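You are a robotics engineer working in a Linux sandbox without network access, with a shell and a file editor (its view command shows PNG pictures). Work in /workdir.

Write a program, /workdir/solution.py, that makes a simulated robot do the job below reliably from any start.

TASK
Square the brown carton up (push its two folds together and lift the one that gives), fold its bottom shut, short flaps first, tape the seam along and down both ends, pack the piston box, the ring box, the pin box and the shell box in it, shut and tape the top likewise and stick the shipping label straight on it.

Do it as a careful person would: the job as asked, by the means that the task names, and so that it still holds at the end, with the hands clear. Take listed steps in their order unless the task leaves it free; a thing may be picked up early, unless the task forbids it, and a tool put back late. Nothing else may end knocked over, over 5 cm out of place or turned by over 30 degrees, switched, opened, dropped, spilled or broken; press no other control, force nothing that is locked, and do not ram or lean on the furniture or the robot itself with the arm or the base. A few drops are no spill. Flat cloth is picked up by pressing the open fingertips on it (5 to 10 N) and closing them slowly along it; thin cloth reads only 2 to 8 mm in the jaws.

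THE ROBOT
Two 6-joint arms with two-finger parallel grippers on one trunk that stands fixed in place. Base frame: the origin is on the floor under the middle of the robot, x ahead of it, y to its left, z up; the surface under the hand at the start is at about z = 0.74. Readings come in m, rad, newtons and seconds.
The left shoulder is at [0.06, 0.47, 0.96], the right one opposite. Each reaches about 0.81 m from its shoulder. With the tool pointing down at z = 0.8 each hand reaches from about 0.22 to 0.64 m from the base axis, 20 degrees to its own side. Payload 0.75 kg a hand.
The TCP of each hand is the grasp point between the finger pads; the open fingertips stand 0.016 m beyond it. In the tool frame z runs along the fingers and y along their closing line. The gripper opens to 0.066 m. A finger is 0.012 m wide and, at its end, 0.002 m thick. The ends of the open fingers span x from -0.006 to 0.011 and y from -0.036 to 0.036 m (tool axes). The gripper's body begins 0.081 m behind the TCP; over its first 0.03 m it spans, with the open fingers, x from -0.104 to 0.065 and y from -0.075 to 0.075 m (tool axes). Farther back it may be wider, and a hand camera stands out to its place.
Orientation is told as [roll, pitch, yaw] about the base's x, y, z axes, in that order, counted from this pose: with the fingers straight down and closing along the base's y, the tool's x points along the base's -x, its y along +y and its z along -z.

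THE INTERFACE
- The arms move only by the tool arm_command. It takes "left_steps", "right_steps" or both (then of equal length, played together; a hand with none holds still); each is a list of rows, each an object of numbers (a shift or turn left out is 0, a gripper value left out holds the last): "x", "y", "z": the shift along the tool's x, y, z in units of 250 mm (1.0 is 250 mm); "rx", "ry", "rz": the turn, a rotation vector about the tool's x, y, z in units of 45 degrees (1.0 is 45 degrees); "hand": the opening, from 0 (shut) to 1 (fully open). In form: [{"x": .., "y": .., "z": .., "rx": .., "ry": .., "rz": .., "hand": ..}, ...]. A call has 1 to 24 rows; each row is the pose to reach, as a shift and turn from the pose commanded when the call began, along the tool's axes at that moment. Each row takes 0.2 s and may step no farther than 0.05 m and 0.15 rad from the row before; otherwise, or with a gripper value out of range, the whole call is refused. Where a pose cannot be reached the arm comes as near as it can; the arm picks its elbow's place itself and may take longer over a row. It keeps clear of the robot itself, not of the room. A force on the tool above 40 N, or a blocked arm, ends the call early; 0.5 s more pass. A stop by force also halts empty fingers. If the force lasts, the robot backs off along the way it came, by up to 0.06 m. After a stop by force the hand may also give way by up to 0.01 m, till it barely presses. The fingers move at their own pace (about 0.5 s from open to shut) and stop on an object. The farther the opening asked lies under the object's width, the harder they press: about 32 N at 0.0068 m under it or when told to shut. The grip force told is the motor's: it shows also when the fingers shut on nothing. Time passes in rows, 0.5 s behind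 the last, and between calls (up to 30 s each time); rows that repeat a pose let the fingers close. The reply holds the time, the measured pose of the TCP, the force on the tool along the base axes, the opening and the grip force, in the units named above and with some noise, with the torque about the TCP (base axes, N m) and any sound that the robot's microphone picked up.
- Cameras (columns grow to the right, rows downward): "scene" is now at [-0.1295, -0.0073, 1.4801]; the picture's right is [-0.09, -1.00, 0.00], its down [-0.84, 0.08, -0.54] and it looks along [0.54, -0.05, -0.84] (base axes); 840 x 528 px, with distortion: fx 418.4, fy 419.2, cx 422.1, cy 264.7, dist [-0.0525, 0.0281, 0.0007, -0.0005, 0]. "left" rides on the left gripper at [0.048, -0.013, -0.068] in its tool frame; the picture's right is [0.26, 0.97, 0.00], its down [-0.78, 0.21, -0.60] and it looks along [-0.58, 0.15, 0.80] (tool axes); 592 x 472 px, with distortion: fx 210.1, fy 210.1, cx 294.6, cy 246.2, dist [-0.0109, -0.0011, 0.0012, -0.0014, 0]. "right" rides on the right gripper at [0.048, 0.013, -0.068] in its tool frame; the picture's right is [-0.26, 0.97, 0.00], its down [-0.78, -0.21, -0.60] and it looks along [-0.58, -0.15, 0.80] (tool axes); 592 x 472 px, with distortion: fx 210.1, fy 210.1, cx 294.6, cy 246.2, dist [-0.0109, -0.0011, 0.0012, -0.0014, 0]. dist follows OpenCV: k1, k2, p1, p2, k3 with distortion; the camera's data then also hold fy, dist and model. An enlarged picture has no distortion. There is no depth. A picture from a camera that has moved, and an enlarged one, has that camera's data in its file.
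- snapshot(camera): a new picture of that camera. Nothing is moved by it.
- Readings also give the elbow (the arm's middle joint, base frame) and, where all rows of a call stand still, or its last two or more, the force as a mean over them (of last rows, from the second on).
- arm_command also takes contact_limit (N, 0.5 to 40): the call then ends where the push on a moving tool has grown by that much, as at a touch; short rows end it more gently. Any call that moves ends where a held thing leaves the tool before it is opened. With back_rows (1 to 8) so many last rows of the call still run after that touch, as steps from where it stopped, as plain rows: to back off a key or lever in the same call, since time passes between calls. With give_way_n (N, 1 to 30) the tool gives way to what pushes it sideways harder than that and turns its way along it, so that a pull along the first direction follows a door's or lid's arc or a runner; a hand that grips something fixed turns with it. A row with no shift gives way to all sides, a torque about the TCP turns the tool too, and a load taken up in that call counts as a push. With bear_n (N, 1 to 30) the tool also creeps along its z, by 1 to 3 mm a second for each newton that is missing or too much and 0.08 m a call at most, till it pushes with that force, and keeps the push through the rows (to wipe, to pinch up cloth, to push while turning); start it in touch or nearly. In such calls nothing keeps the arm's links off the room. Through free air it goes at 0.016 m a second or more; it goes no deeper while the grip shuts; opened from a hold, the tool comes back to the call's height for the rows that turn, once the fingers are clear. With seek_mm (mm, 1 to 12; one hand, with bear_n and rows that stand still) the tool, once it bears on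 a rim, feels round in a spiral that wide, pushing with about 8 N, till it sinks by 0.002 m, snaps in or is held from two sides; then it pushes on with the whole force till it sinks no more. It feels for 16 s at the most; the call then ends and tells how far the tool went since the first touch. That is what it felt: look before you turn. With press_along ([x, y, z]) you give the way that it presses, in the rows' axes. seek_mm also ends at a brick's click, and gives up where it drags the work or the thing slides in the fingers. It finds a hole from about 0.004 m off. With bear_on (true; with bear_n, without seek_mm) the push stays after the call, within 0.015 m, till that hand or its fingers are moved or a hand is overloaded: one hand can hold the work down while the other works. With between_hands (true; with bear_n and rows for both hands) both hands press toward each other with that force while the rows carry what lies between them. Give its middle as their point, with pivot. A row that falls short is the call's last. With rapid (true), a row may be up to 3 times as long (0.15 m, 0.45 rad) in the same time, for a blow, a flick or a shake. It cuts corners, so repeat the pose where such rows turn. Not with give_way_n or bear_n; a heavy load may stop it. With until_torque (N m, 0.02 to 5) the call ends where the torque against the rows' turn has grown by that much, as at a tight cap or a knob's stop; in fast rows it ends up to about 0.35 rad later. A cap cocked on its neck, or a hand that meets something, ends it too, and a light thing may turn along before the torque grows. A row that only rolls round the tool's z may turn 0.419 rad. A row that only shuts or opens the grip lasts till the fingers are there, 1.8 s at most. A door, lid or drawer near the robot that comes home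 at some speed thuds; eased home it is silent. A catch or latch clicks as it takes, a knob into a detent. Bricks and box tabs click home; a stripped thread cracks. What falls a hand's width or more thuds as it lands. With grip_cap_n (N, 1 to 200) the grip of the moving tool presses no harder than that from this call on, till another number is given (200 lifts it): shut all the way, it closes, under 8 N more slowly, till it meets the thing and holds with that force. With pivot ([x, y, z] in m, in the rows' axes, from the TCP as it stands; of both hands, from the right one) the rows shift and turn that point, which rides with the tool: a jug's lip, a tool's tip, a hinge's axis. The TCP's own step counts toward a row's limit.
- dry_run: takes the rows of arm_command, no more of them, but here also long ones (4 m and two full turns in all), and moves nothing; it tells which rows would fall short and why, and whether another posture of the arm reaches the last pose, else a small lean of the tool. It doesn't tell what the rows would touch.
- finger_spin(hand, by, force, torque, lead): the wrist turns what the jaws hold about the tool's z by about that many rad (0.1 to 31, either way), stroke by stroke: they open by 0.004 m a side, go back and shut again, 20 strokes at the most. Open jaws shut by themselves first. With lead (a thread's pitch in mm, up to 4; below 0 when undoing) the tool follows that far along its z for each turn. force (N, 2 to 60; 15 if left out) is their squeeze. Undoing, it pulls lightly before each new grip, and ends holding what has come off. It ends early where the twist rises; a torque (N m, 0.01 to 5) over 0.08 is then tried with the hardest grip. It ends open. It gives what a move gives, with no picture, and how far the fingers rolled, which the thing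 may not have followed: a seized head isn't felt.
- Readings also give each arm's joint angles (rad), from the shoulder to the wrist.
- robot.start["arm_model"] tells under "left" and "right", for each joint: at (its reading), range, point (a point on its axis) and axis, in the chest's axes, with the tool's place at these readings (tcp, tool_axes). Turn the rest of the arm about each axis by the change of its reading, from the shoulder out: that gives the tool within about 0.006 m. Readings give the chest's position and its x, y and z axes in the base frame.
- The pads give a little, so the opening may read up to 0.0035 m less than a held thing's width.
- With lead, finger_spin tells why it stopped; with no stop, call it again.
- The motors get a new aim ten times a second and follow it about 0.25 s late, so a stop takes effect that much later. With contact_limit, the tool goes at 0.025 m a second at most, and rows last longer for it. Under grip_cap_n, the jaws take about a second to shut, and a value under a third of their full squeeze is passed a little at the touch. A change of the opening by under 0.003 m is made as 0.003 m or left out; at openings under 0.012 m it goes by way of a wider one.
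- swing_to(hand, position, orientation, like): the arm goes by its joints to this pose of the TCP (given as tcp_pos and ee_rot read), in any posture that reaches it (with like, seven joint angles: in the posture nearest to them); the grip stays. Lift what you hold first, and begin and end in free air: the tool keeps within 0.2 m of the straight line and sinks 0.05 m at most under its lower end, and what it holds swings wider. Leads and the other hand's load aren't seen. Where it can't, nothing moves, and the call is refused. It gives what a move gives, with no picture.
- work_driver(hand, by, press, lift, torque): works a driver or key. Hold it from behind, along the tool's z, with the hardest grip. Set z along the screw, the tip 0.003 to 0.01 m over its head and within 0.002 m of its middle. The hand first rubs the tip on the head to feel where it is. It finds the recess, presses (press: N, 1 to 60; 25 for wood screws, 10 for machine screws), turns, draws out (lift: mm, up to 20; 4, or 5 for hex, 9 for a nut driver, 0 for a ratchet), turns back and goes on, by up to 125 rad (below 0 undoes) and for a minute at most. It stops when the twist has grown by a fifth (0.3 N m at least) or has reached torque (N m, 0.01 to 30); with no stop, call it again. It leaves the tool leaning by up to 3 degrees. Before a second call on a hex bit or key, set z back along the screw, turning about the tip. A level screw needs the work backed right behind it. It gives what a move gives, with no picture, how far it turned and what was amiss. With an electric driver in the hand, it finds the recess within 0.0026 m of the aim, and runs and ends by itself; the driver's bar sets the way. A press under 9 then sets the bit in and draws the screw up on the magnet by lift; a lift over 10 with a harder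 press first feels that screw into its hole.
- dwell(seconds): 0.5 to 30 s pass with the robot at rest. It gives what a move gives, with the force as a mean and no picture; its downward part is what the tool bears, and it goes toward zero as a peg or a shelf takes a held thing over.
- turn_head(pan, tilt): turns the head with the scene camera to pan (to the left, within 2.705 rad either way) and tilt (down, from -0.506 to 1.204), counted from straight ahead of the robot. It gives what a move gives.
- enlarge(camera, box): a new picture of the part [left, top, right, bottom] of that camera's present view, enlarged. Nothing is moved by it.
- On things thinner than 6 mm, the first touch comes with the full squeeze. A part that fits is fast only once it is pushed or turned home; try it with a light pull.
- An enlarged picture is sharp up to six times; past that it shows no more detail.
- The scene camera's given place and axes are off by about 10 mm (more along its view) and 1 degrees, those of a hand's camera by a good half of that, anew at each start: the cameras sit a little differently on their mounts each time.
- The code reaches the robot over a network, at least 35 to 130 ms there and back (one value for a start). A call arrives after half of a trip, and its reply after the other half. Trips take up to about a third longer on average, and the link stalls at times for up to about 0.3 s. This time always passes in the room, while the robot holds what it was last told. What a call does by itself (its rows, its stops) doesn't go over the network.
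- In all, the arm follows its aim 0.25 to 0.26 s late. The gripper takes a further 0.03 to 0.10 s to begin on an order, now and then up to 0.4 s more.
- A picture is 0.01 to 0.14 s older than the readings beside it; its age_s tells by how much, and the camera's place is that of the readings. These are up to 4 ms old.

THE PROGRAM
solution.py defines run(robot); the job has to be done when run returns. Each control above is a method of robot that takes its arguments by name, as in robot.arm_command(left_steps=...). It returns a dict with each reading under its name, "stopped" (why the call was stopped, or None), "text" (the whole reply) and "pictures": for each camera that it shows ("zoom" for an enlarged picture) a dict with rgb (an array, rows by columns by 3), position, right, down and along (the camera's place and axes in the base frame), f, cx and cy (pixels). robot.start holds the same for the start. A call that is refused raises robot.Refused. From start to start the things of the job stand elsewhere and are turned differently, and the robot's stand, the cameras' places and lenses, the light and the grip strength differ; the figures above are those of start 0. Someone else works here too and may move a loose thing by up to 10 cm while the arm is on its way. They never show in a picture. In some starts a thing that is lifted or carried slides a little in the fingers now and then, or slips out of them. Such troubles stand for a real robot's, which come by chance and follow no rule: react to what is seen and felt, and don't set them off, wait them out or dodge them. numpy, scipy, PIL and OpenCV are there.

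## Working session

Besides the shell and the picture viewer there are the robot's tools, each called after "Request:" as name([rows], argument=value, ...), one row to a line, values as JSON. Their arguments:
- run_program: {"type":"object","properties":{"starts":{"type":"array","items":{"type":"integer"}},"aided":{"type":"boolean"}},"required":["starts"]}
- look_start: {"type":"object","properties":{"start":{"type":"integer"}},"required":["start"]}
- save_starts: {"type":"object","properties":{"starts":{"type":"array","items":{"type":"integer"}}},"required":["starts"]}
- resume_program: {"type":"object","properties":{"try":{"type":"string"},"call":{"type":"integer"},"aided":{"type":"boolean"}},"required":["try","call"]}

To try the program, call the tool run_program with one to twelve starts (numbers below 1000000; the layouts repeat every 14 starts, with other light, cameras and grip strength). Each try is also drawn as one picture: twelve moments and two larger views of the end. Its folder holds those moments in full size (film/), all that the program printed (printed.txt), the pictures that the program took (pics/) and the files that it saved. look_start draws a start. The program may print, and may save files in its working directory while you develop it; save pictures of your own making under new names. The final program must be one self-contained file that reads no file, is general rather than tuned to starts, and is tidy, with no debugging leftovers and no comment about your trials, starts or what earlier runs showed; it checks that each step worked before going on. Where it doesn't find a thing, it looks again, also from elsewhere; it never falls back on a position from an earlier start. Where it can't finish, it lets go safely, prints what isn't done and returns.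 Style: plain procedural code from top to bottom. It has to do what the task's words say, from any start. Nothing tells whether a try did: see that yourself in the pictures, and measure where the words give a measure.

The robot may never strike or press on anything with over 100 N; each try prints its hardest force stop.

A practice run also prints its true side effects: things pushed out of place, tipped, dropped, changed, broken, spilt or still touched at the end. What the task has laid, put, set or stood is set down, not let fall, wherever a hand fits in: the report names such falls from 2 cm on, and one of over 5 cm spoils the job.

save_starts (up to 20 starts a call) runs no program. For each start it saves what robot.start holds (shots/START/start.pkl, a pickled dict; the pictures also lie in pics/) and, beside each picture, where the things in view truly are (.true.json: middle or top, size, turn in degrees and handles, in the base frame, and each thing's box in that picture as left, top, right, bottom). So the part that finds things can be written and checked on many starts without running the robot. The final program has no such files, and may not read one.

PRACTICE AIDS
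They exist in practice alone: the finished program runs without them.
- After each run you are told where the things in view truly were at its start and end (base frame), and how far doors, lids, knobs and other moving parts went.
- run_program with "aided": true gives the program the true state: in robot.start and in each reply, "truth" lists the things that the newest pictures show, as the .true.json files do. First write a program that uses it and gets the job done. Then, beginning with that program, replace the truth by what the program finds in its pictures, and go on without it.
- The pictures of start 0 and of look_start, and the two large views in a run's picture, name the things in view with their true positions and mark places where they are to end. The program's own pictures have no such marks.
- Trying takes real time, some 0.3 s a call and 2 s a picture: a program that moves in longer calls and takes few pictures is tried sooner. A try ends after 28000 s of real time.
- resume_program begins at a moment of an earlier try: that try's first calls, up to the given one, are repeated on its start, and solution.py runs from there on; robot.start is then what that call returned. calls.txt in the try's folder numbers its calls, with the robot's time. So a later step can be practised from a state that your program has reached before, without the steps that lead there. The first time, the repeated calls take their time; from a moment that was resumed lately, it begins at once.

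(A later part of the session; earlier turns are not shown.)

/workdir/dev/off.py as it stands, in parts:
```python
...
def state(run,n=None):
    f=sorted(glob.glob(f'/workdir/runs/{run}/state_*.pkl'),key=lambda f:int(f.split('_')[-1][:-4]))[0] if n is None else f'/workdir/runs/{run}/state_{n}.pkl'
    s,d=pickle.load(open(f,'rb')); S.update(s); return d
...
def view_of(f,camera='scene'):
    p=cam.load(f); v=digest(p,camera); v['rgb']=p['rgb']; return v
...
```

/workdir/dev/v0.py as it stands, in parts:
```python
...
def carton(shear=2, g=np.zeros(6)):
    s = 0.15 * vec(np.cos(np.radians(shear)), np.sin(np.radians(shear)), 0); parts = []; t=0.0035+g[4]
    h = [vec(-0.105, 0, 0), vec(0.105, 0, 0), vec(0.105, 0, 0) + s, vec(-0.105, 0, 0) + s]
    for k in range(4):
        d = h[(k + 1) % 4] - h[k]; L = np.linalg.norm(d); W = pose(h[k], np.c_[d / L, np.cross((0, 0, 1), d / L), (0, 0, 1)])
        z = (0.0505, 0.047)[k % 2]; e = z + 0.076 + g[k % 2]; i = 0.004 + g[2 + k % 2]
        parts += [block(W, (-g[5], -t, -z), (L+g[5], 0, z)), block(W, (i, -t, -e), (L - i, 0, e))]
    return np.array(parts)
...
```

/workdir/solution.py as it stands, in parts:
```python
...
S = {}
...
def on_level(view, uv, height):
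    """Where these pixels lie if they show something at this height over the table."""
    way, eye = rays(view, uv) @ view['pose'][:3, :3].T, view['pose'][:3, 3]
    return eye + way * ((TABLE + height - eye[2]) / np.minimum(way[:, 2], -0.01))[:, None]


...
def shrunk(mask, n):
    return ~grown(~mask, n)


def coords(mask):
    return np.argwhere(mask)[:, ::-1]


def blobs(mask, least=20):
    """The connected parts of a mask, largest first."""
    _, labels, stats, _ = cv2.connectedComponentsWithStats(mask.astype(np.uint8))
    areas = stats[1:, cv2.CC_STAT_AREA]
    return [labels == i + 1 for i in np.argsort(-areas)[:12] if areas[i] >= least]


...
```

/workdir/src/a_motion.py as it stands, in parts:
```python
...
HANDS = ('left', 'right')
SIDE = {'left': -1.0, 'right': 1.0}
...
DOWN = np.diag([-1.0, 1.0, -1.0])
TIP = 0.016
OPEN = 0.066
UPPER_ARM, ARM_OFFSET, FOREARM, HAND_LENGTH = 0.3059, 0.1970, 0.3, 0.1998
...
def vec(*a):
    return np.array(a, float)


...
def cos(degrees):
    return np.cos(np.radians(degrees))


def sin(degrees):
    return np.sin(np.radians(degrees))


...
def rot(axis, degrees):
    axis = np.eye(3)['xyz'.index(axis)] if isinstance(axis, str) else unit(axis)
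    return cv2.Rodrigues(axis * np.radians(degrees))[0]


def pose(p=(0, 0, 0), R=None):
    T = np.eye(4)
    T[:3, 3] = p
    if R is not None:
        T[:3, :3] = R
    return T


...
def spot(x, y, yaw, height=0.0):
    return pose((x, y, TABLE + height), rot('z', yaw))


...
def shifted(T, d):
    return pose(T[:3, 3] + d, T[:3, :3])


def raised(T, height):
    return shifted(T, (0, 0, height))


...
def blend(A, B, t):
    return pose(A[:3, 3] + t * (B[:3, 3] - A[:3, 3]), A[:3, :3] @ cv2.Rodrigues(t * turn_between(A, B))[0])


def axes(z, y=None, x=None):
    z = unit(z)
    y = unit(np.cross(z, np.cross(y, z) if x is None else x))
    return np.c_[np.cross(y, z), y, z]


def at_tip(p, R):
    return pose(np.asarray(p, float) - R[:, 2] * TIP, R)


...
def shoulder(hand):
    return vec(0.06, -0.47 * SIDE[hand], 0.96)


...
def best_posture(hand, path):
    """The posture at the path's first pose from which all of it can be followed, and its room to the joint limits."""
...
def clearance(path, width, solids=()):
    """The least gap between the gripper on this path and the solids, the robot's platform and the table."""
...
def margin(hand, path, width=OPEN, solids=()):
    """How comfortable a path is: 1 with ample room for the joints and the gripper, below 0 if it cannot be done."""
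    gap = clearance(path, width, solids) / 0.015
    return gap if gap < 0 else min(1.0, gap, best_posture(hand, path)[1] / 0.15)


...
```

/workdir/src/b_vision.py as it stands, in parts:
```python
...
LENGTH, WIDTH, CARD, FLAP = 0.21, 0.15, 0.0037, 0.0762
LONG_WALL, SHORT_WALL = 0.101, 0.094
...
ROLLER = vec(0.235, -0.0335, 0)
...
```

View /workdir/m1.png

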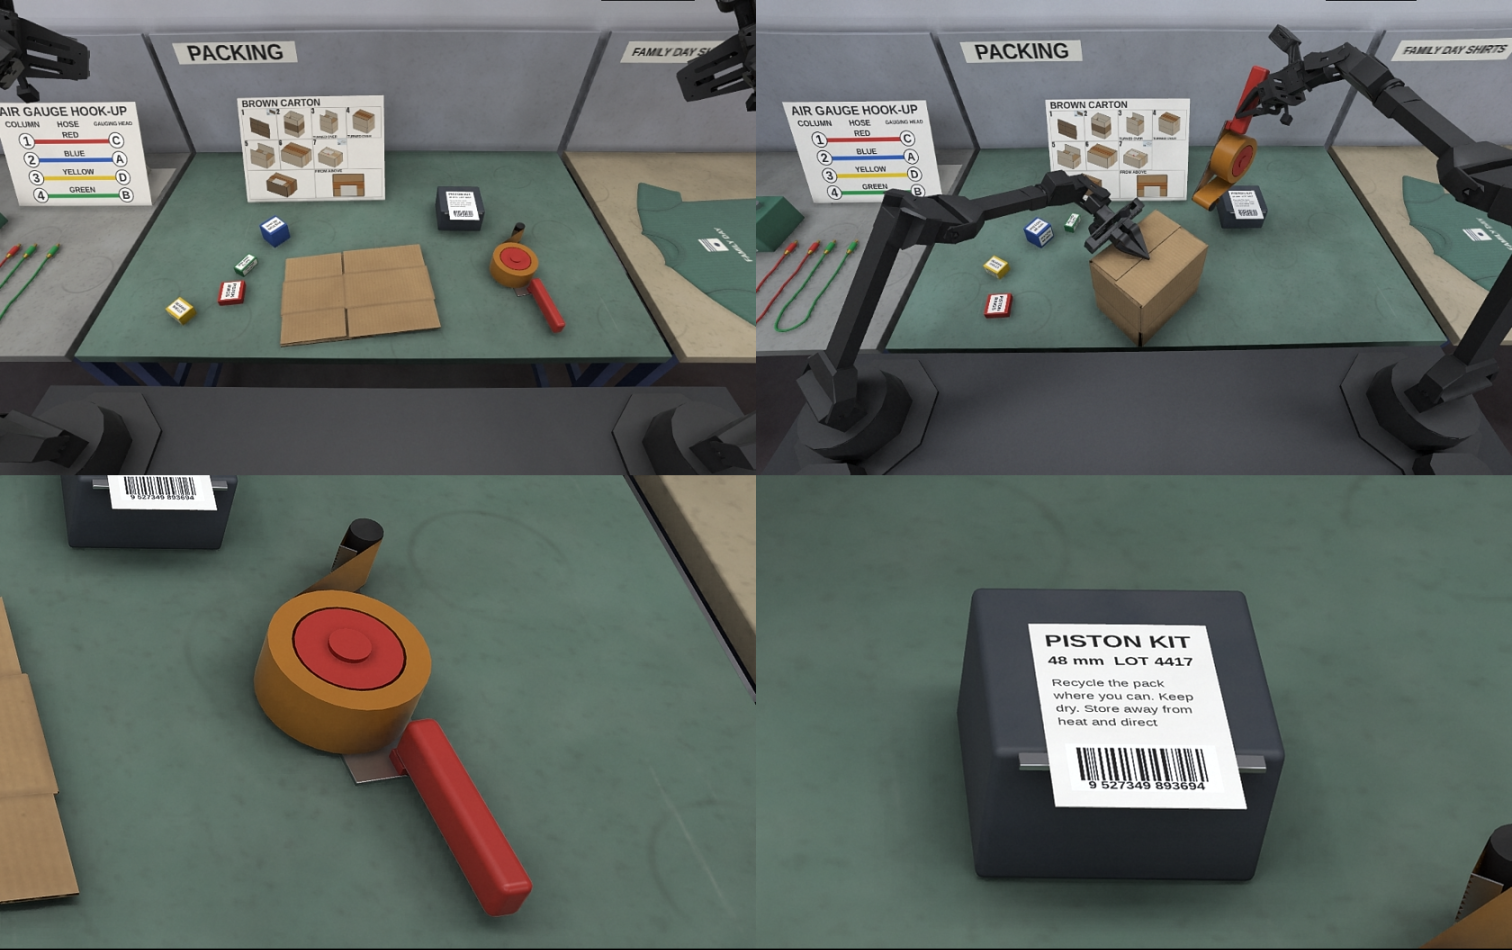

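```bash
cd /workdir && for r in 008 ; do echo "=== $r"; sed -n '/^def run(/,$p' runs/${r}_start6/solution.py; done; grep -n -A4 "^def arc\|^def gripping" runs/013_start6/solution.py runs/033_start6/solution.py | cut -c1-260; cut -c1-170 runs/008_start6/printed.txt | head -30; cut -c1-170 runs/013_start6/printed.txt | head -30
cat > /tmp/t.py <<'E'
exec(open('/workdir/dev/off.py').read())
S['mount']={'scene':np.eye(4)}
for s in range(14):
    v=view_of(f'/workdir/shots/{s}/pics/000_scene.png'); m=blobs(shrunk(v['mat'],2))[0]; P=on_level(v,coords(m)[::5],0)
    print(s,'x',np.percentile(P[:,0],[.2,99.8]),'y',np.percentile(P[:,1],[.2,99.8]))
E
python3 /tmp/t.py
```

```text
=== 008
def run(robot):
    begin(robot, ('007_start6', 28))
    x = 0.415
    L = S['aim']['left']
    move({'left': shifted(L, (0, 0.04, 0.0)), 'right': arc(115, 0.125)}, 0.05); angles(); show('right')
    move({'left': shifted(L, (-0.05, 0.15, 0.1))}, 0.1); angles(); show('right')
    move({'right': [arc(125, 0.125), arc(135, 0.13)]}, 0.05); show('right')
    zoom((x, -0.0, 0.82), 0.3); angles()
    mark()
    move({'right': [arc(120, 0.14), arc(100, 0.14), arc(80, 0.15), arc(60, 0.17), arc(50, 0.2)]}, 0.1); show('right')
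    zoom((x, -0.0, 0.82), 0.3); angles()
    call('dwell', seconds=10); angles()
runs/013_start6/solution.py:234:def arc(a, r, x=0.415, y0=-0.075):
runs/013_start6/solution.py-235-    return at_tip((x, y0 - r * np.cos(np.radians(a)), 0.745 + r * np.sin(np.radians(a))), rot('x', 45) @ rot('z', 90) @ DOWN)
runs/013_start6/solution.py-236-def walls():
runs/013_start6/solution.py-237-    return {n.split()[2] + n.split()[-1][0] + n.split()[-2][0]: t['centre'] for n, t in S['truth'].items() if n in S['seen'] and 'wall' in n}
runs/013_start6/solution.py-238-def on_face(B, c, n, u, tilt):
--
runs/033_start6/solution.py:398:def gripping(B, roll, tilt, gap):
runs/033_start6/solution.py-399-    """B: frame at the middle of the walls, x along the long axis; roll about x; fingertip line = rolled y"""
runs/033_start6/solution.py-400-    F = B @ pose(R=rot('x', roll))
runs/033_start6/solution.py-401-    return {h: on_face(F, (SIDE[h] * (0.1085 + gap), 0, 0), vec(-SIDE[h], 0, 0), vec(0, -SIDE[h], 0), tilt) for h in HANDS}
runs/033_start6/solution.py-402-def run(robot):
#29  bbf=0.0 btf=0.0 bw=61.5 lbf=0.0 ltf=0.0 lw=118.5 rbf=0.0 rtf=-0.0 rw=118.5 [0.421, 0.018, 0.742] -92.0 0
#29  r p [ 0.414 -0.039  0.875] lag mm [ 1  6 -5] deg [ 0.2  0.3 -0. ] F [-3.4, -5.1, 3.9] o 0.066 0.1
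#30  bbf=0.0 btf=0.0 bw=61.1 fbf=0.3 lbf=0.0 lw=118.9 rbf=0.0 rtf=-0.0 rw=118.9 [0.421, 0.019, 0.742] -92.0 0
#30  r p [ 0.414 -0.039  0.873] lag mm [ 1  5 -3] deg [ 0.3  0.2 -0.1] F [-3.8, -5.2, 1.2] o 0.066 0.1
#31  r p [ 0.414 -0.001  0.851] lag mm [ 1  6 -3] deg [ 0.3  0.  -0.2] F [-4.4, -5.3, 1.6] o 0.066 0.1
#32  bbf=0.0 bw=45.0 fbf=0.3 ftf=1.1 lbf=0.0 lw=135.0 rbf=0.0 rtf=-0.0 rw=135.0 [0.42, 0.027, 0.742] -92.0 0
MARK 32  t=31
#33  r p [ 0.415 -0.214  0.901] lag mm [ 0 -1  8] deg [ 0.4 -1.1 -0.1] F [5.9, 1.1, -2.3] o 0.066 0.0
#34  bbf=0.0 btf=0.0 bw=101.1 lbf=0.0 ltf=0.0 lw=78.9 rbf=0.0 rtf=-0.0 rw=78.9 [0.421, 0.029, 0.742] -91.0 0
#35  bbf=0.0 btf=0.0 bw=101.1 lbf=0.0 ltf=0.0 lw=78.9 rbf=0.0 rtf=-0.0 rw=78.9 [0.421, 0.029, 0.742] -91.0 0
#33  bbf=0.0 btf=0.0 bw=45.0 fbf=0.3 lbf=0.0 lw=135.0 rbf=0.0 rtf=-0.0 rw=135.0 [0.427, 0.051, 0.742] -90.0 0
#35  bbf=0.0 btf=0.0 bw=96.3 lbf=0.0 ltf=0.0 lw=83.7 rbf=0.0 rtf=-0.0 rw=83.7 [0.426, 0.065, 0.742] -91.0 0
{'backwb': [0.426, 0.049, 0.895], 'leftwl': [0.427, 0.164, 0.818], 'rightwr': [0.425, -0.05, 0.818]}
[ 0.257  0.517  1.96   1.232  0.906 -2.264] [ 0.562  0.576  1.819  1.356  0.716 -2.079]
#40  l p [0.424 0.186 0.824] lag mm [ 4 -4  4] deg [-0.5 -0.8  0.1] F [-4.2, 4.4, 3.1] o 0.0601 0.3
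#40  r p [ 0.421 -0.058  0.828] lag mm [3 7 0] deg [ 0.4  0.1 -0.2] F [-5.0, -6.0, -0.2] o 0.0601 0.1
#41  bbf=0.0 btf=0.0 bw=96.3 lbf=0.0 ltf=0.0 lw=83.7 rbf=0.0 rtf=-0.0 rw=83.7 [0.426, 0.074, 0.742] -92.0 0
#43  l p [0.382 0.123 0.88 ] lag mm [-6 -5  3] deg [-0.2 -0.1 -0.7] F [1.6, 4.4, 1.1] o 0.0601 0.5
#43  r p [ 0.38  -0.124  0.872] lag mm [-4  6 11] deg [ 1.  -0.7  0.5] F [2.6, -3.7, -5.2] o 0.0601 0.4
#44  bw=87.8 fbf=0.3 ftf=1.1 lbf=0.0 ltf=0.0 lw=92.2 rbf=0.0 rtf=-0.0 rw=92.2 [0.312, 0.001, 0.882] -92.0 96
{'backwb': [0.465, 0.002, 0.867], 'leftwl': [0.392, 0.109, 0.876], 'rightwr': [0.385, -0.105, 0.873]}
#47  bw=87.2 fbf=0.3 ftf=1.1 lbf=0.0 ltf=0.0 lw=92.8 rbf=0.0 rtf=-0.0 rw=92.8 [0.309, 0.002, 0.866] -93.0 90
{'backwb': [0.463, 0.001, 0.866], 'leftwl': [0.391, 0.108, 0.866], 'rightwr': [0.38, -0.105, 0.866]}
MARK 47  t=52
#53  l p [0.384 0.062 0.931] lag mm [ 1 -1  2] deg [ 0.5 -0.1 -0.3] F [-2.2, 2.1, 2.7] o 0.0 22.1
#53  r p [ 0.383 -0.06   0.933] lag mm [ 2 -1  0] deg [-0.3 -0.   0.4] F [-3.6, -1.6, 2.8] o 0.0 20.0
#54  bbf=0.0 bw=87.6 fbf=0.1 lbf=88.6 ltf=0.0 lw=92.4 rbf=90.5 rtf=-0.0 rw=92.4 [0.308, 0.002, 0.866] -93.0 90
#55  l p [0.384 0.08  0.895] lag mm [ 1 -1 -1] deg [ 0.6 -0.3 -0.3] F [-1.4, 2.0, 3.8] o 0.0 21.5
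#55  r p [ 0.382 -0.078  0.895] lag mm [ 3 -1  0] deg [-0.2 -0.2  0.2] F [-3.1, -2.5, 2.0] o 0.0 19.8
#56  bbf=0.0 bw=89.1 fbf=-5.5 lbf=144.1 ltf=0.0 lw=90.9 rbf=143.9 rtf=-0.0 rw=90.9 [0.305, 0.002, 0.866] -93.0 90
#57  l p [0.387 0.065 0.971] lag mm [-2  0 21] deg [-1.8 -1.6  0.2] F [4.4, -4.4, 0.5] o 0.0 21.6
#57  r p [ 0.384 -0.064  0.969] lag mm [ 1 -1 23] deg [ 1.9 -1.7  0.1] F [5.2, 5.5, 1.0] o 0.0 19.6
#58  bbf=0.0 bw=90.2 fbf=-1.5 lbf=74.6 ltf=-0.0 lw=89.8 rbf=74.9 rtf=-0.0 rw=89.8 [0.305, 0.002, 0.866] -92.0 90
MARK 58  t=68
0 x [0.284 0.964] y [-0.796  0.521]
1 x [0.221 0.867] y [-0.708  0.576]
2 x [0.277 0.866] y [-0.747  0.525]
3 x [0.214 0.903] y [-0.904  0.373]
4 x [0.237 0.988] y [-0.813  0.476]
5 x [0.238 1.005] y [-0.828  0.482]
6 x [0.221 0.977] y [-0.707  0.568]
7 x [0.245 0.891] y [-0.728  0.589]
8 x [0.222 0.96 ] y [-0.774  0.488]
9 x [0.215 0.755] y [-0.67   0.583]
10 x [0.253 0.979] y [-0.702  0.583]
11 x [0.263 1.024] y [-0.622  0.66 ]
12 x [0.221 0.806] y [-0.612  0.664]
13 x [0.215 0.958] y [-0.648  0.63 ]
```

```bash
cd /workdir && cat > src/c_paths.py <<'E'


# ---------------------------------------------------------------- the hands' paths
# C is the carton's frame on the table: x along it, toward the right hand's end. H is the height of its rim.

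ON_FLAPS, ON_BOTTOM = LONG_WALL + FLAP, LONG_WALL + 0.001
END = LENGTH / 2 + CARD


def against(point, inward, R):
    """The pose in which the fingertips just touch a face at this point."""
    return pose(point - R @ (0.004, 0, TIP) - inward * 0.005 * abs(R[:, 0] @ inward), R)


def end_hold(hand, B, tilt, gap, roll):
    """Both fingertips on the hand's end wall. B is the middle of the walls, with y along the fingertips' line."""
    inward = vec(-SIDE[hand], 0, 0)
    R = rot('y', -SIDE[hand] * tilt) @ axes(inward, x=(0, 0, -1)) @ rot('z', roll)
    return B @ against(-inward * (END + gap), inward, R)


def carry_path(hand, keys, roll):
    """Come down beside the end wall, hold it through the keys (pose, tilt), let go and rise."""
    (first, tilt), (last, last_tilt) = keys[0], keys[-1]
    before, after = end_hold(hand, first, tilt, 0.025, roll), end_hold(hand, last, last_tilt, 0.025, roll)
    held = [end_hold(hand, B, angle, -0.009, roll) for B, angle in keys]
    return [raised(before, 0.09), before] + held + [after, raised(after, 0.09)]


def sliding(A, B, H):
    height = H - LONG_WALL / 2
    return [(raised(blend(A, B, t), height), 45) for t in np.linspace(0, 1, 7)]


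def standing_up(A, B):
    """From lying at A to standing at B on the flaps that point away from the robot."""
    keys = []
    for t in np.linspace(0, 1, 10):
        height = (ON_FLAPS - LONG_WALL / 2) * sin(90 * t) + (WIDTH / 2 + CARD) * cos(90 * t) + 0.015 * min(1, 4 * t)
        keys.append((raised(blend(A, B, t), height) @ pose(R=rot('x', -90 * t)), 40 - 50 * t))
    return keys + [(raised(keys[-1][0], -0.016), keys[-1][1])]


def turning_over(A, M, B, way):
    """From standing on the flaps at A, rolling over in the air at M, to standing on the bottom at B."""
    start, end = ON_FLAPS - LONG_WALL / 2, LONG_WALL / 2
    keys = [(raised(A, start), 40)] + [(raised(blend(A, M, t), start + 0.02 + 0.02 * t), 40) for t in (0, 0.5, 1)]
    keys += [(raised(M, start + 0.04) @ pose(R=rot('x', way * a)), 40 * cos(a)) for a in range(15, 181, 15)]
    lower = [(blend(M, B, 0.5), end + 0.06), (B, end + 0.02), (B, end - 0.002)]
    return keys + [(raised(T, height) @ pose(R=rot('x', 180)), -45) for T, height in lower]


def straddle(hand, C, outside, z, roll):
    """The fingers across the hand's end wall, their middle so far outside of it."""
    s = SIDE[hand]
    R = rot('x', 8) @ rot('y', s * 10) @ axes((0, 0, -1), y=(1, 0, 0)) @ rot('z', roll)
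    return C @ pose((s * (LENGTH / 2 + outside), 0, z) - R @ (0.004, 0, TIP), R)


def short_flap_path(hand, C, H, roll):
    """The inner finger of the open hand lays the short flap over, then both fingers straddle flap and wall."""
    hinge = H - 0.003
    inner = [(0.035, 0.12), (0.035, 0.06), (0.01, 0.06), (-0.02, 0.055), (-0.043, 0.035), (-0.05, 0.012), (-0.047, -0.036)]
    return [straddle(hand, C, u + OPEN / 2, hinge + z, roll) for u, z in inner]


def flap_point(hand, H, angle, radius, outside):
    """A point beside the long flap on the hand's side when that flap has turned inward by the angle."""
    return vec(-0.02 if hand == 'left' else 0.0, -SIDE[hand] * (WIDTH / 2 - radius * sin(angle) + outside * cos(angle)),
               H + radius * cos(angle) + outside * sin(angle))


def from_side(hand, slope):
    """The tool pointing across the carton from the hand's side, so many degrees downward."""
    return axes((0, SIDE[hand] * cos(slope), -sin(slope)), x=(0, SIDE[hand] * sin(slope), cos(slope)))


def long_flap_path(hand, C, H, start, roll):
    R = from_side(hand, 35 if hand == 'left' else 55) @ rot('z', roll)
    angles = np.linspace(start, 86, 9)
    path = [C @ pose(flap_point(hand, H, a, 0.06 - max(a, 0) / 9000, 0.008) - R @ (0.004, 0, TIP), R) for a in angles]
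    return [shifted(path[0], C[:3, :3] @ (0, -SIDE[hand] * 0.04, 0.07))] + path


def spreading_path(hand, C, H, roll):
    """A fingertip draws the long flap outward and bends it down."""
    path = []
    for angle, slope in ((12, 75), (-10, 75), (-35, 75), (-60, 72), (-85, 70), (-108, 70)):
        R = from_side(hand, slope) @ rot('z', roll)
        path.append(C @ pose(flap_point(hand, H, angle, 0.06, -0.004) * (0, 1, 1) - R @ (0.004, 0, TIP), R))
    return [raised(path[0], 0.06)] + path


def presser(C, y, z):
    """The left fingers, shut and lying low, with their tips at this place on top of the carton."""
    return C @ at_tip((-0.02, y, z + 0.002), from_side('left', 27))


def gun_hold(droop):
    """The tool in the gun's frame: on the handle's front, the gun's nose hanging down by the angle."""
    return pose((0.038, 0, 0.002), rot('y', -droop) @ rot('z', 180) @ DOWN)


def gun_at(C, x, z, pitch):
    """The gun's pose with its roller at this place in the seam's plane, pointing along the pitch."""
    R = axes((0, -1, 0), x=(cos(pitch), 0, sin(pitch)))
    return C @ pose(vec(x, 0, z) - R @ ROLLER, R)


def tape_course(H):
    """The roller's way over the carton in four legs: x, z, the gun's pitch, the face's normal and the push."""
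    top, pitch = H + 0.002, 210 if H > 0.15 else 220
    return ([(END + 0.03, H - 0.058, pitch, 0, 0)] + [(END, H - z, pitch, 0, 5.5) for z in (0.058, 0.04, 0.02, 0, -0.012, -0.024)]
            + [(0.097, top, 240, 90, 2), (0.097, top, 265, 90, 7), (0.08, top, 270, 90, 7), (0.06, top, 270, 90, 7)],
            [(x, top, 275, 90, 7) for x in (0.02, -0.02, -0.06, -0.09)] + [(-0.1, top, 290, 90, 6), (-0.1, top, 305, 90, 2)],
            [(-END - 0.012, top, 320, 135, 0), (-END - 0.003, H - 0.008, 325, 180, 0), (-END, H - 0.01, 325, 180, 4)]
            + [(-END, H - z, 325, 180, 5.5) for z in (0.02, 0.04, 0.062)],
            [(-END - 0.004, H - 0.05, 322, 180, 0), (-END - 0.012, H, 310, 180, 0), (-END - 0.012, H + 0.075, 290, 180, 0)])


def rolling_gun(C, x, z, pitch, normal):
    return gun_at(C, x + 0.012 * cos(normal), z + 0.012 * sin(normal), pitch)
E
cat > /tmp/feas.py <<'E'
exec(open('/workdir/dev/off.py').read())
state('036_start6')
def best(hand,f,w=OPEN): 
    m=[margin(hand,f(r),w) for r in (0,180)]; return max(m)
def ops(C):
    o={}
    for H,n in ((ON_FLAPS,'b'),(ON_BOTTOM,'t')):
        o['hold'+n]=min(best(h,lambda r:carry_path(h,sliding(C,C,H)[:1],r)) for h in HANDS)
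        o['short'+n]=min(best(h,lambda r:short_flap_path(h,C,H,r)) for h in HANDS)
        o['long'+n]=min(margin('left',long_flap_path('left',C,H,-20 if n=='b' else -65,0)+[presser(C,-.016,H-.04),presser(C,.05,H-.06)][:0]+[presser(C,-.016,H),presser(C,.05,H)],0),best('right',lambda r:long_flap_path('right',C,H,-20 if n=='b' else -65,r),0))
        o['tape'+n]=min(margin('right',[rolling_gun(C,*w[:4])@gun_hold(b) for leg in tape_course(H) for w in leg],.02) for b in (40,50))
    o['spread']=min(best(h,lambda r:spreading_path(h,C,ON_BOTTOM,r),0) for h in HANDS)
    return o
for yaw in (-20,-30,-40,-50):
  for x in (.33,.36,.39,.42):
    print(yaw,x,end=' | ')
    for y in (-.16,-.12,-.08,-.04,0,.04):
        o=ops(spot(x,y,yaw)); bad=[k for k,v in o.items() if v<.3]
        print(('%.2f:'%y+(','.join(k[:2]+k[-1] for k in bad) if bad else 'OK%.1f'%min(o.values()))).ljust(22),end='')
    print()
E
time python3 /tmp/feas.py
```

```text
-20 0.33 | -0.16:hob,shb,tab,hot,sht,tat,spd-0.12:hob,shb,tab,hot,tat,spd-0.08:hob,shb,tab,hot,tat-0.04:hob,shb,tab,hot,tat0.00:hob,shb,tab,hot,sht,tat0.04:hob,shb,tab,hot,sht,tat
-20 0.36 | -0.16:hob,shb,tab,hot,sht,tat,spd-0.12:hob,shb,tab,hot,sht,tat,spd-0.08:hob,shb,tab,hot,sht,tat-0.04:hob,shb,tab,hot,sht,tat0.00:hob,shb,tab,hot,sht,tat0.04:hob,shb,tab,hot,sht,tat
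-20 0.39 | -0.16:hob,shb,tab,hot,sht,tat,spd-0.12:hob,shb,tab,hot,sht,tat,spd-0.08:hob,shb,tab,hot,sht,tat,spd-0.04:hob,shb,tab,hot,sht,tat0.00:hob,shb,tab,hot,sht,tat0.04:hob,shb,tab,hot,sht,tat
-20 0.42 | -0.16:hob,shb,lob,tab,hot,sht,lot,tat,spd-0.12:hob,shb,tab,hot,sht,tat,spd-0.08:hob,shb,tab,hot,sht,tat,spd-0.04:hob,shb,tab,hot,sht,tat,spd0.00:hob,shb,tab,hot,sht,tat0.04:hob,shb,tab,hot,sht,tat
-30 0.33 | -0.16:shb,tab,hot,sht,spd-0.12:tab,hot,spd     -0.08:tab,hot         -0.04:hob,tab,hot     0.00:hob,shb,tab,hot,tat0.04:hob,shb,tab,hot,sht,tat
-30 0.36 | -0.16:shb,tab,hot,sht,lot,tat,spd-0.12:hob,shb,tab,hot,tat,spd-0.08:hob,shb,tab,hot,tat,spd-0.04:hob,shb,tab,hot,tat0.00:hob,shb,tab,hot,sht,tat0.04:hob,shb,tab,hot,sht,tat
-30 0.39 | -0.16:hob,shb,lob,tab,hot,sht,lot,tat,spd-0.12:hob,shb,tab,hot,tat,spd-0.08:hob,shb,tab,hot,tat,spd-0.04:hob,shb,tab,hot,sht,tat0.00:hob,shb,tab,hot,sht,tat0.04:hob,shb,tab,hot,sht,tat
-30 0.42 | -0.16:hob,shb,lob,tab,hot,sht,lot,tat,spd-0.12:hob,shb,lob,tab,hot,sht,lot,tat,spd-0.08:hob,shb,lob,tab,hot,sht,tat,spd-0.04:hob,shb,tab,hot,sht,tat,spd0.00:hob,shb,tab,hot,sht,tat0.04:hob,shb,tab,hot,sht,tat
-40 0.33 | -0.16:shb,lob,hot,lot,spd-0.12:lob,hot,spd     -0.08:hot,spd         -0.04:tab,hot,tat     0.00:tab,hot,tat      0.04:hob,shb,tab,hot,tat
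-40 0.36 | -0.16:shb,lob,hot,sht,lot,spd-0.12:lob,hot,lot,spd -0.08:lob,hot,spd     -0.04:tab,hot         0.00:hob,shb,tab,hot,tat0.04:hob,shb,tab,hot,tat
-40 0.39 | -0.16:shb,lob,tab,hot,sht,lot,spd-0.12:lob,tab,hot,lot,spd-0.08:hob,lob,tab,hot,lot,spd-0.04:hob,shb,lob,tab,hot,spd0.00:hob,shb,tab,hot,tat0.04:hob,shb,tab,hot,sht,tat
-40 0.42 | -0.16:hob,shb,lob,tab,hot,sht,lot,tat,spd-0.12:hob,shb,lob,tab,hot,lot,tat,spd-0.08:hob,shb,lob,tab,hot,lot,tat,spd-0.04:hob,shb,lob,tab,hot,sht,lot,tat,spd0.00:hob,shb,lob,tab,hot,sht,lot,tat,spd0.04:hob,shb,lob,tab,hot,sht,tat
-50 0.33 | -0.16:shb,lob,hot,lot,spd-0.12:lob,hot,lot,spd -0.08:lob,tab,hot,lot,tat,spd-0.04:lob,tab,hot,tat 0.00:tab,hot,tat      0.04:tab,hot,tat      
-50 0.36 | -0.16:shb,lob,hot,lot,spd-0.12:lob,hot,lot,spd -0.08:lob,tab,hot,lot,tat,spd-0.04:lob,tab,hot,lot,tat,spd0.00:lob,tab,hot,lot,tat0.04:lob,tab,hot,tat  
-50 0.39 | -0.16:shb,lob,sht,lot,spd-0.12:lob,lot,spd     -0.08:lob,tab,lot,tat,spd-0.04:lob,tab,lot,tat,spd0.00:lob,tab,lot,tat,spd0.04:hob,shb,lob,tab,lot,tat
-50 0.42 | -0.16:shb,lob,sht,lot,spd-0.12:lob,lot,spd     -0.08:lob,tab,lot,tat,spd-0.04:hob,shb,lob,tab,lot,tat,spd0.00:hob,shb,lob,tab,hot,lot,tat,spd0.04:hob,shb,lob,tab,hot,sht,lot,tat,spd
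real	0m14.939s
user	0m14.781s
sys	0m0.103s
```

```bash
cd /workdir && cat > /tmp/feas.py <<'E'
exec(open('/workdir/dev/off.py').read())
state('036_start6')
for yaw in (-25,-32,-40,-48,-56,-64):
  for x in (.32,.35,.38,.41):
    print(yaw,x,end=' | ')
    for y in (-.2,-.16,-.12,-.08,-.04,0):
        C=spot(x,y,yaw); out=[]
        P=[rolling_gun(C,*w[:4])@gun_hold(45) for H in (ON_FLAPS,ON_BOTTOM) for leg in tape_course(H) for w in leg]
        d=np.array([np.linalg.norm(T[:3,3]-T[:3,2]*HAND_LENGTH-shoulder('right')) for T in P]); n=len(P)//2
        room=min(best_posture('right',p)[1] for p in (P[:n],P[n:]))
        print('%.2f: %3d@%2d r%4.1f c%3d'%(y,d.max()*1000,d.argmax(),room,clearance(P,.02)*1000),end=' | ')
    print()
E
time python3 /tmp/feas.py
```

```text
-25 0.32 | -0.20: 620@ 0 r-9.0 c 45 | -0.16: 618@ 0 r-9.0 c 45 | -0.12: 618@ 0 r-9.0 c 45 | -0.08: 621@ 0 r-9.0 c 45 | -0.04: 626@ 0 r-9.0 c 45 | 0.00: 634@ 0 r-9.0 c 45 | 
-25 0.35 | -0.20: 650@ 0 r-9.0 c 45 | -0.16: 648@ 0 r-9.0 c 45 | -0.12: 648@ 0 r-9.0 c 45 | -0.08: 651@ 0 r-9.0 c 45 | -0.04: 656@ 0 r-9.0 c 45 | 0.00: 664@ 0 r-9.0 c 45 | 
-25 0.38 | -0.20: 680@ 0 r-9.0 c 45 | -0.16: 678@ 0 r-9.0 c 45 | -0.12: 678@ 0 r-9.0 c 45 | -0.08: 681@ 0 r-9.0 c 45 | -0.04: 686@ 0 r-9.0 c 45 | 0.00: 693@ 0 r-9.0 c 45 | 
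-25 0.41 | -0.20: 709@ 0 r-9.0 c 45 | -0.16: 707@ 0 r-9.0 c 45 | -0.12: 708@ 0 r-9.0 c 45 | -0.08: 710@ 0 r-9.0 c 45 | -0.04: 715@ 0 r-9.0 c 45 | 0.00: 722@ 0 r-9.0 c 45 | 
-32 0.32 | -0.20: 583@ 0 r 0.2 c 45 | -0.16: 578@ 0 r 0.2 c 45 | -0.12: 576@ 0 r 0.2 c 45 | -0.08: 576@ 0 r 0.2 c 45 | -0.04: 579@ 0 r 0.2 c 45 | 0.00: 596@17 r 0.2 c 45 | 
-32 0.35 | -0.20: 613@ 0 r-9.0 c 45 | -0.16: 608@ 0 r-9.0 c 45 | -0.12: 605@ 0 r-9.0 c 45 | -0.08: 606@ 0 r-9.0 c 45 | -0.04: 609@ 0 r-9.0 c 45 | 0.00: 614@ 0 r-9.0 c 45 | 
-32 0.38 | -0.20: 642@ 0 r-9.0 c 45 | -0.16: 638@ 0 r-9.0 c 45 | -0.12: 635@ 0 r-9.0 c 45 | -0.08: 636@ 0 r-9.0 c 45 | -0.04: 639@ 0 r-9.0 c 45 | 0.00: 644@ 0 r-9.0 c 45 | 
-32 0.41 | -0.20: 672@ 0 r-9.0 c 45 | -0.16: 667@ 0 r-9.0 c 45 | -0.12: 665@ 0 r-9.0 c 45 | -0.08: 666@ 0 r-9.0 c 45 | -0.04: 668@ 0 r-9.0 c 45 | 0.00: 673@ 0 r-9.0 c 45 | 
-40 0.32 | -0.20: 539@ 0 r 0.4 c 45 | -0.16: 530@ 0 r 0.4 c 45 | -0.12: 532@17 r 0.4 c 45 | -0.08: 568@17 r 0.4 c 45 | -0.04: 605@17 r-0.1 c 45 | 0.00: 642@17 r-9.0 c 45 | 
-40 0.35 | -0.20: 568@ 0 r 0.3 c 45 | -0.16: 560@ 0 r 0.3 c 45 | -0.12: 554@ 0 r 0.3 c 45 | -0.08: 563@17 r 0.3 c 45 | -0.04: 600@17 r 0.1 c 45 | 0.00: 637@17 r-9.0 c 45 | 
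-40 0.38 | -0.20: 597@ 0 r 0.1 c 45 | -0.16: 589@ 0 r 0.1 c 45 | -0.12: 584@ 0 r 0.2 c 45 | -0.08: 582@ 0 r 0.2 c 45 | -0.04: 596@17 r 0.1 c 45 | 0.00: 634@17 r-9.0 c 45 | 
-40 0.41 | -0.20: 626@ 0 r-9.0 c 45 | -0.16: 619@ 0 r-9.0 c 45 | -0.12: 614@ 0 r-9.0 c 45 | -0.08: 612@ 0 r-9.0 c 45 | -0.04: 612@ 0 r-9.0 c 45 | 0.00: 632@17 r-9.0 c 45 | 
-48 0.32 | -0.20: 502@17 r 0.5 c 45 | -0.16: 538@17 r 0.5 c 45 | -0.12: 574@17 r 0.4 c 45 | -0.08: 611@17 r-9.0 c 45 | -0.04: 648@18 r-9.0 c 45 | 0.00: 687@18 r-9.0 c 45 | 
-48 0.35 | -0.20: 521@ 0 r 0.5 c 45 | -0.16: 533@17 r 0.5 c 45 | -0.12: 570@17 r 0.4 c 45 | -0.08: 607@17 r-9.0 c 45 | -0.04: 645@17 r-9.0 c 45 | 0.00: 683@18 r-9.0 c 45 | 
-48 0.38 | -0.20: 549@ 0 r 0.3 c 45 | -0.16: 538@ 0 r 0.4 c 45 | -0.12: 568@17 r 0.4 c 45 | -0.08: 605@17 r-0.1 c 45 | -0.04: 643@17 r-9.0 c 45 | 0.00: 680@17 r-9.0 c 45 | 
-48 0.41 | -0.20: 577@ 0 r 0.2 c 45 | -0.16: 567@ 0 r 0.3 c 45 | -0.12: 567@17 r 0.3 c 45 | -0.08: 604@17 r-0.1 c 45 | -0.04: 642@17 r-9.0 c 45 | 0.00: 680@17 r-9.0 c 45 | 
-56 0.32 | -0.20: 540@17 r 0.5 c 45 | -0.16: 577@17 r 0.4 c 45 | -0.12: 614@18 r-9.0 c 45 | -0.08: 653@18 r-9.0 c 45 | -0.04: 691@18 r-9.0 c 45 | 0.00: 730@18 r-9.0 c 45 | 
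-56 0.35 | -0.20: 538@17 r 0.5 c 45 | -0.16: 575@17 r 0.4 c 45 | -0.12: 612@17 r-9.0 c 45 | -0.08: 650@18 r-9.0 c 45 | -0.04: 689@18 r-9.0 c 45 | 0.00: 727@18 r-9.0 c 45 | 
-56 0.38 | -0.20: 537@17 r 0.5 c 45 | -0.16: 574@17 r 0.4 c 45 | -0.12: 611@17 r-9.0 c 45 | -0.08: 649@18 r-9.0 c 45 | -0.04: 687@18 r-9.0 c 45 | 0.00: 726@18 r-9.0 c 45 | 
-56 0.41 | -0.20: 537@17 r 0.4 c 45 | -0.16: 574@17 r 0.4 c 45 | -0.12: 612@17 r-9.0 c 45 | -0.08: 649@17 r-9.0 c 45 | -0.04: 687@18 r-9.0 c 45 | 0.00: 726@18 r-9.0 c 45 | 
-64 0.32 | -0.20: 577@17 r 0.3 c 45 | -0.16: 615@18 r-9.0 c 45 | -0.12: 653@18 r-9.0 c 45 | -0.08: 692@18 r-9.0 c 45 | -0.04: 731@18 r-9.0 c 45 | 0.00: 770@18 r-9.0 c 45 | 
-64 0.35 | -0.20: 576@17 r 0.4 c 45 | -0.16: 614@18 r-9.0 c 45 | -0.12: 652@18 r-9.0 c 45 | -0.08: 691@18 r-9.0 c 45 | -0.04: 730@18 r-9.0 c 45 | 0.00: 769@18 r-9.0 c 45 | 
-64 0.38 | -0.20: 577@17 r 0.4 c 45 | -0.16: 614@17 r-9.0 c 45 | -0.12: 653@18 r-9.0 c 45 | -0.08: 691@18 r-9.0 c 45 | -0.04: 730@18 r-9.0 c 45 | 0.00: 769@18 r-9.0 c 45 | 
-64 0.41 | -0.20: 579@17 r 0.3 c 48 | -0.16: 617@17 r-9.0 c 48 | -0.12: 655@18 r-9.0 c 48 | -0.08: 693@18 r-9.0 c 48 | -0.04: 732@18 r-9.0 c 48 | 0.00: 771@18 r-9.0 c 48 | 
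real	0m3.467s
user	0m3.584s
sys	0m0.060s
```

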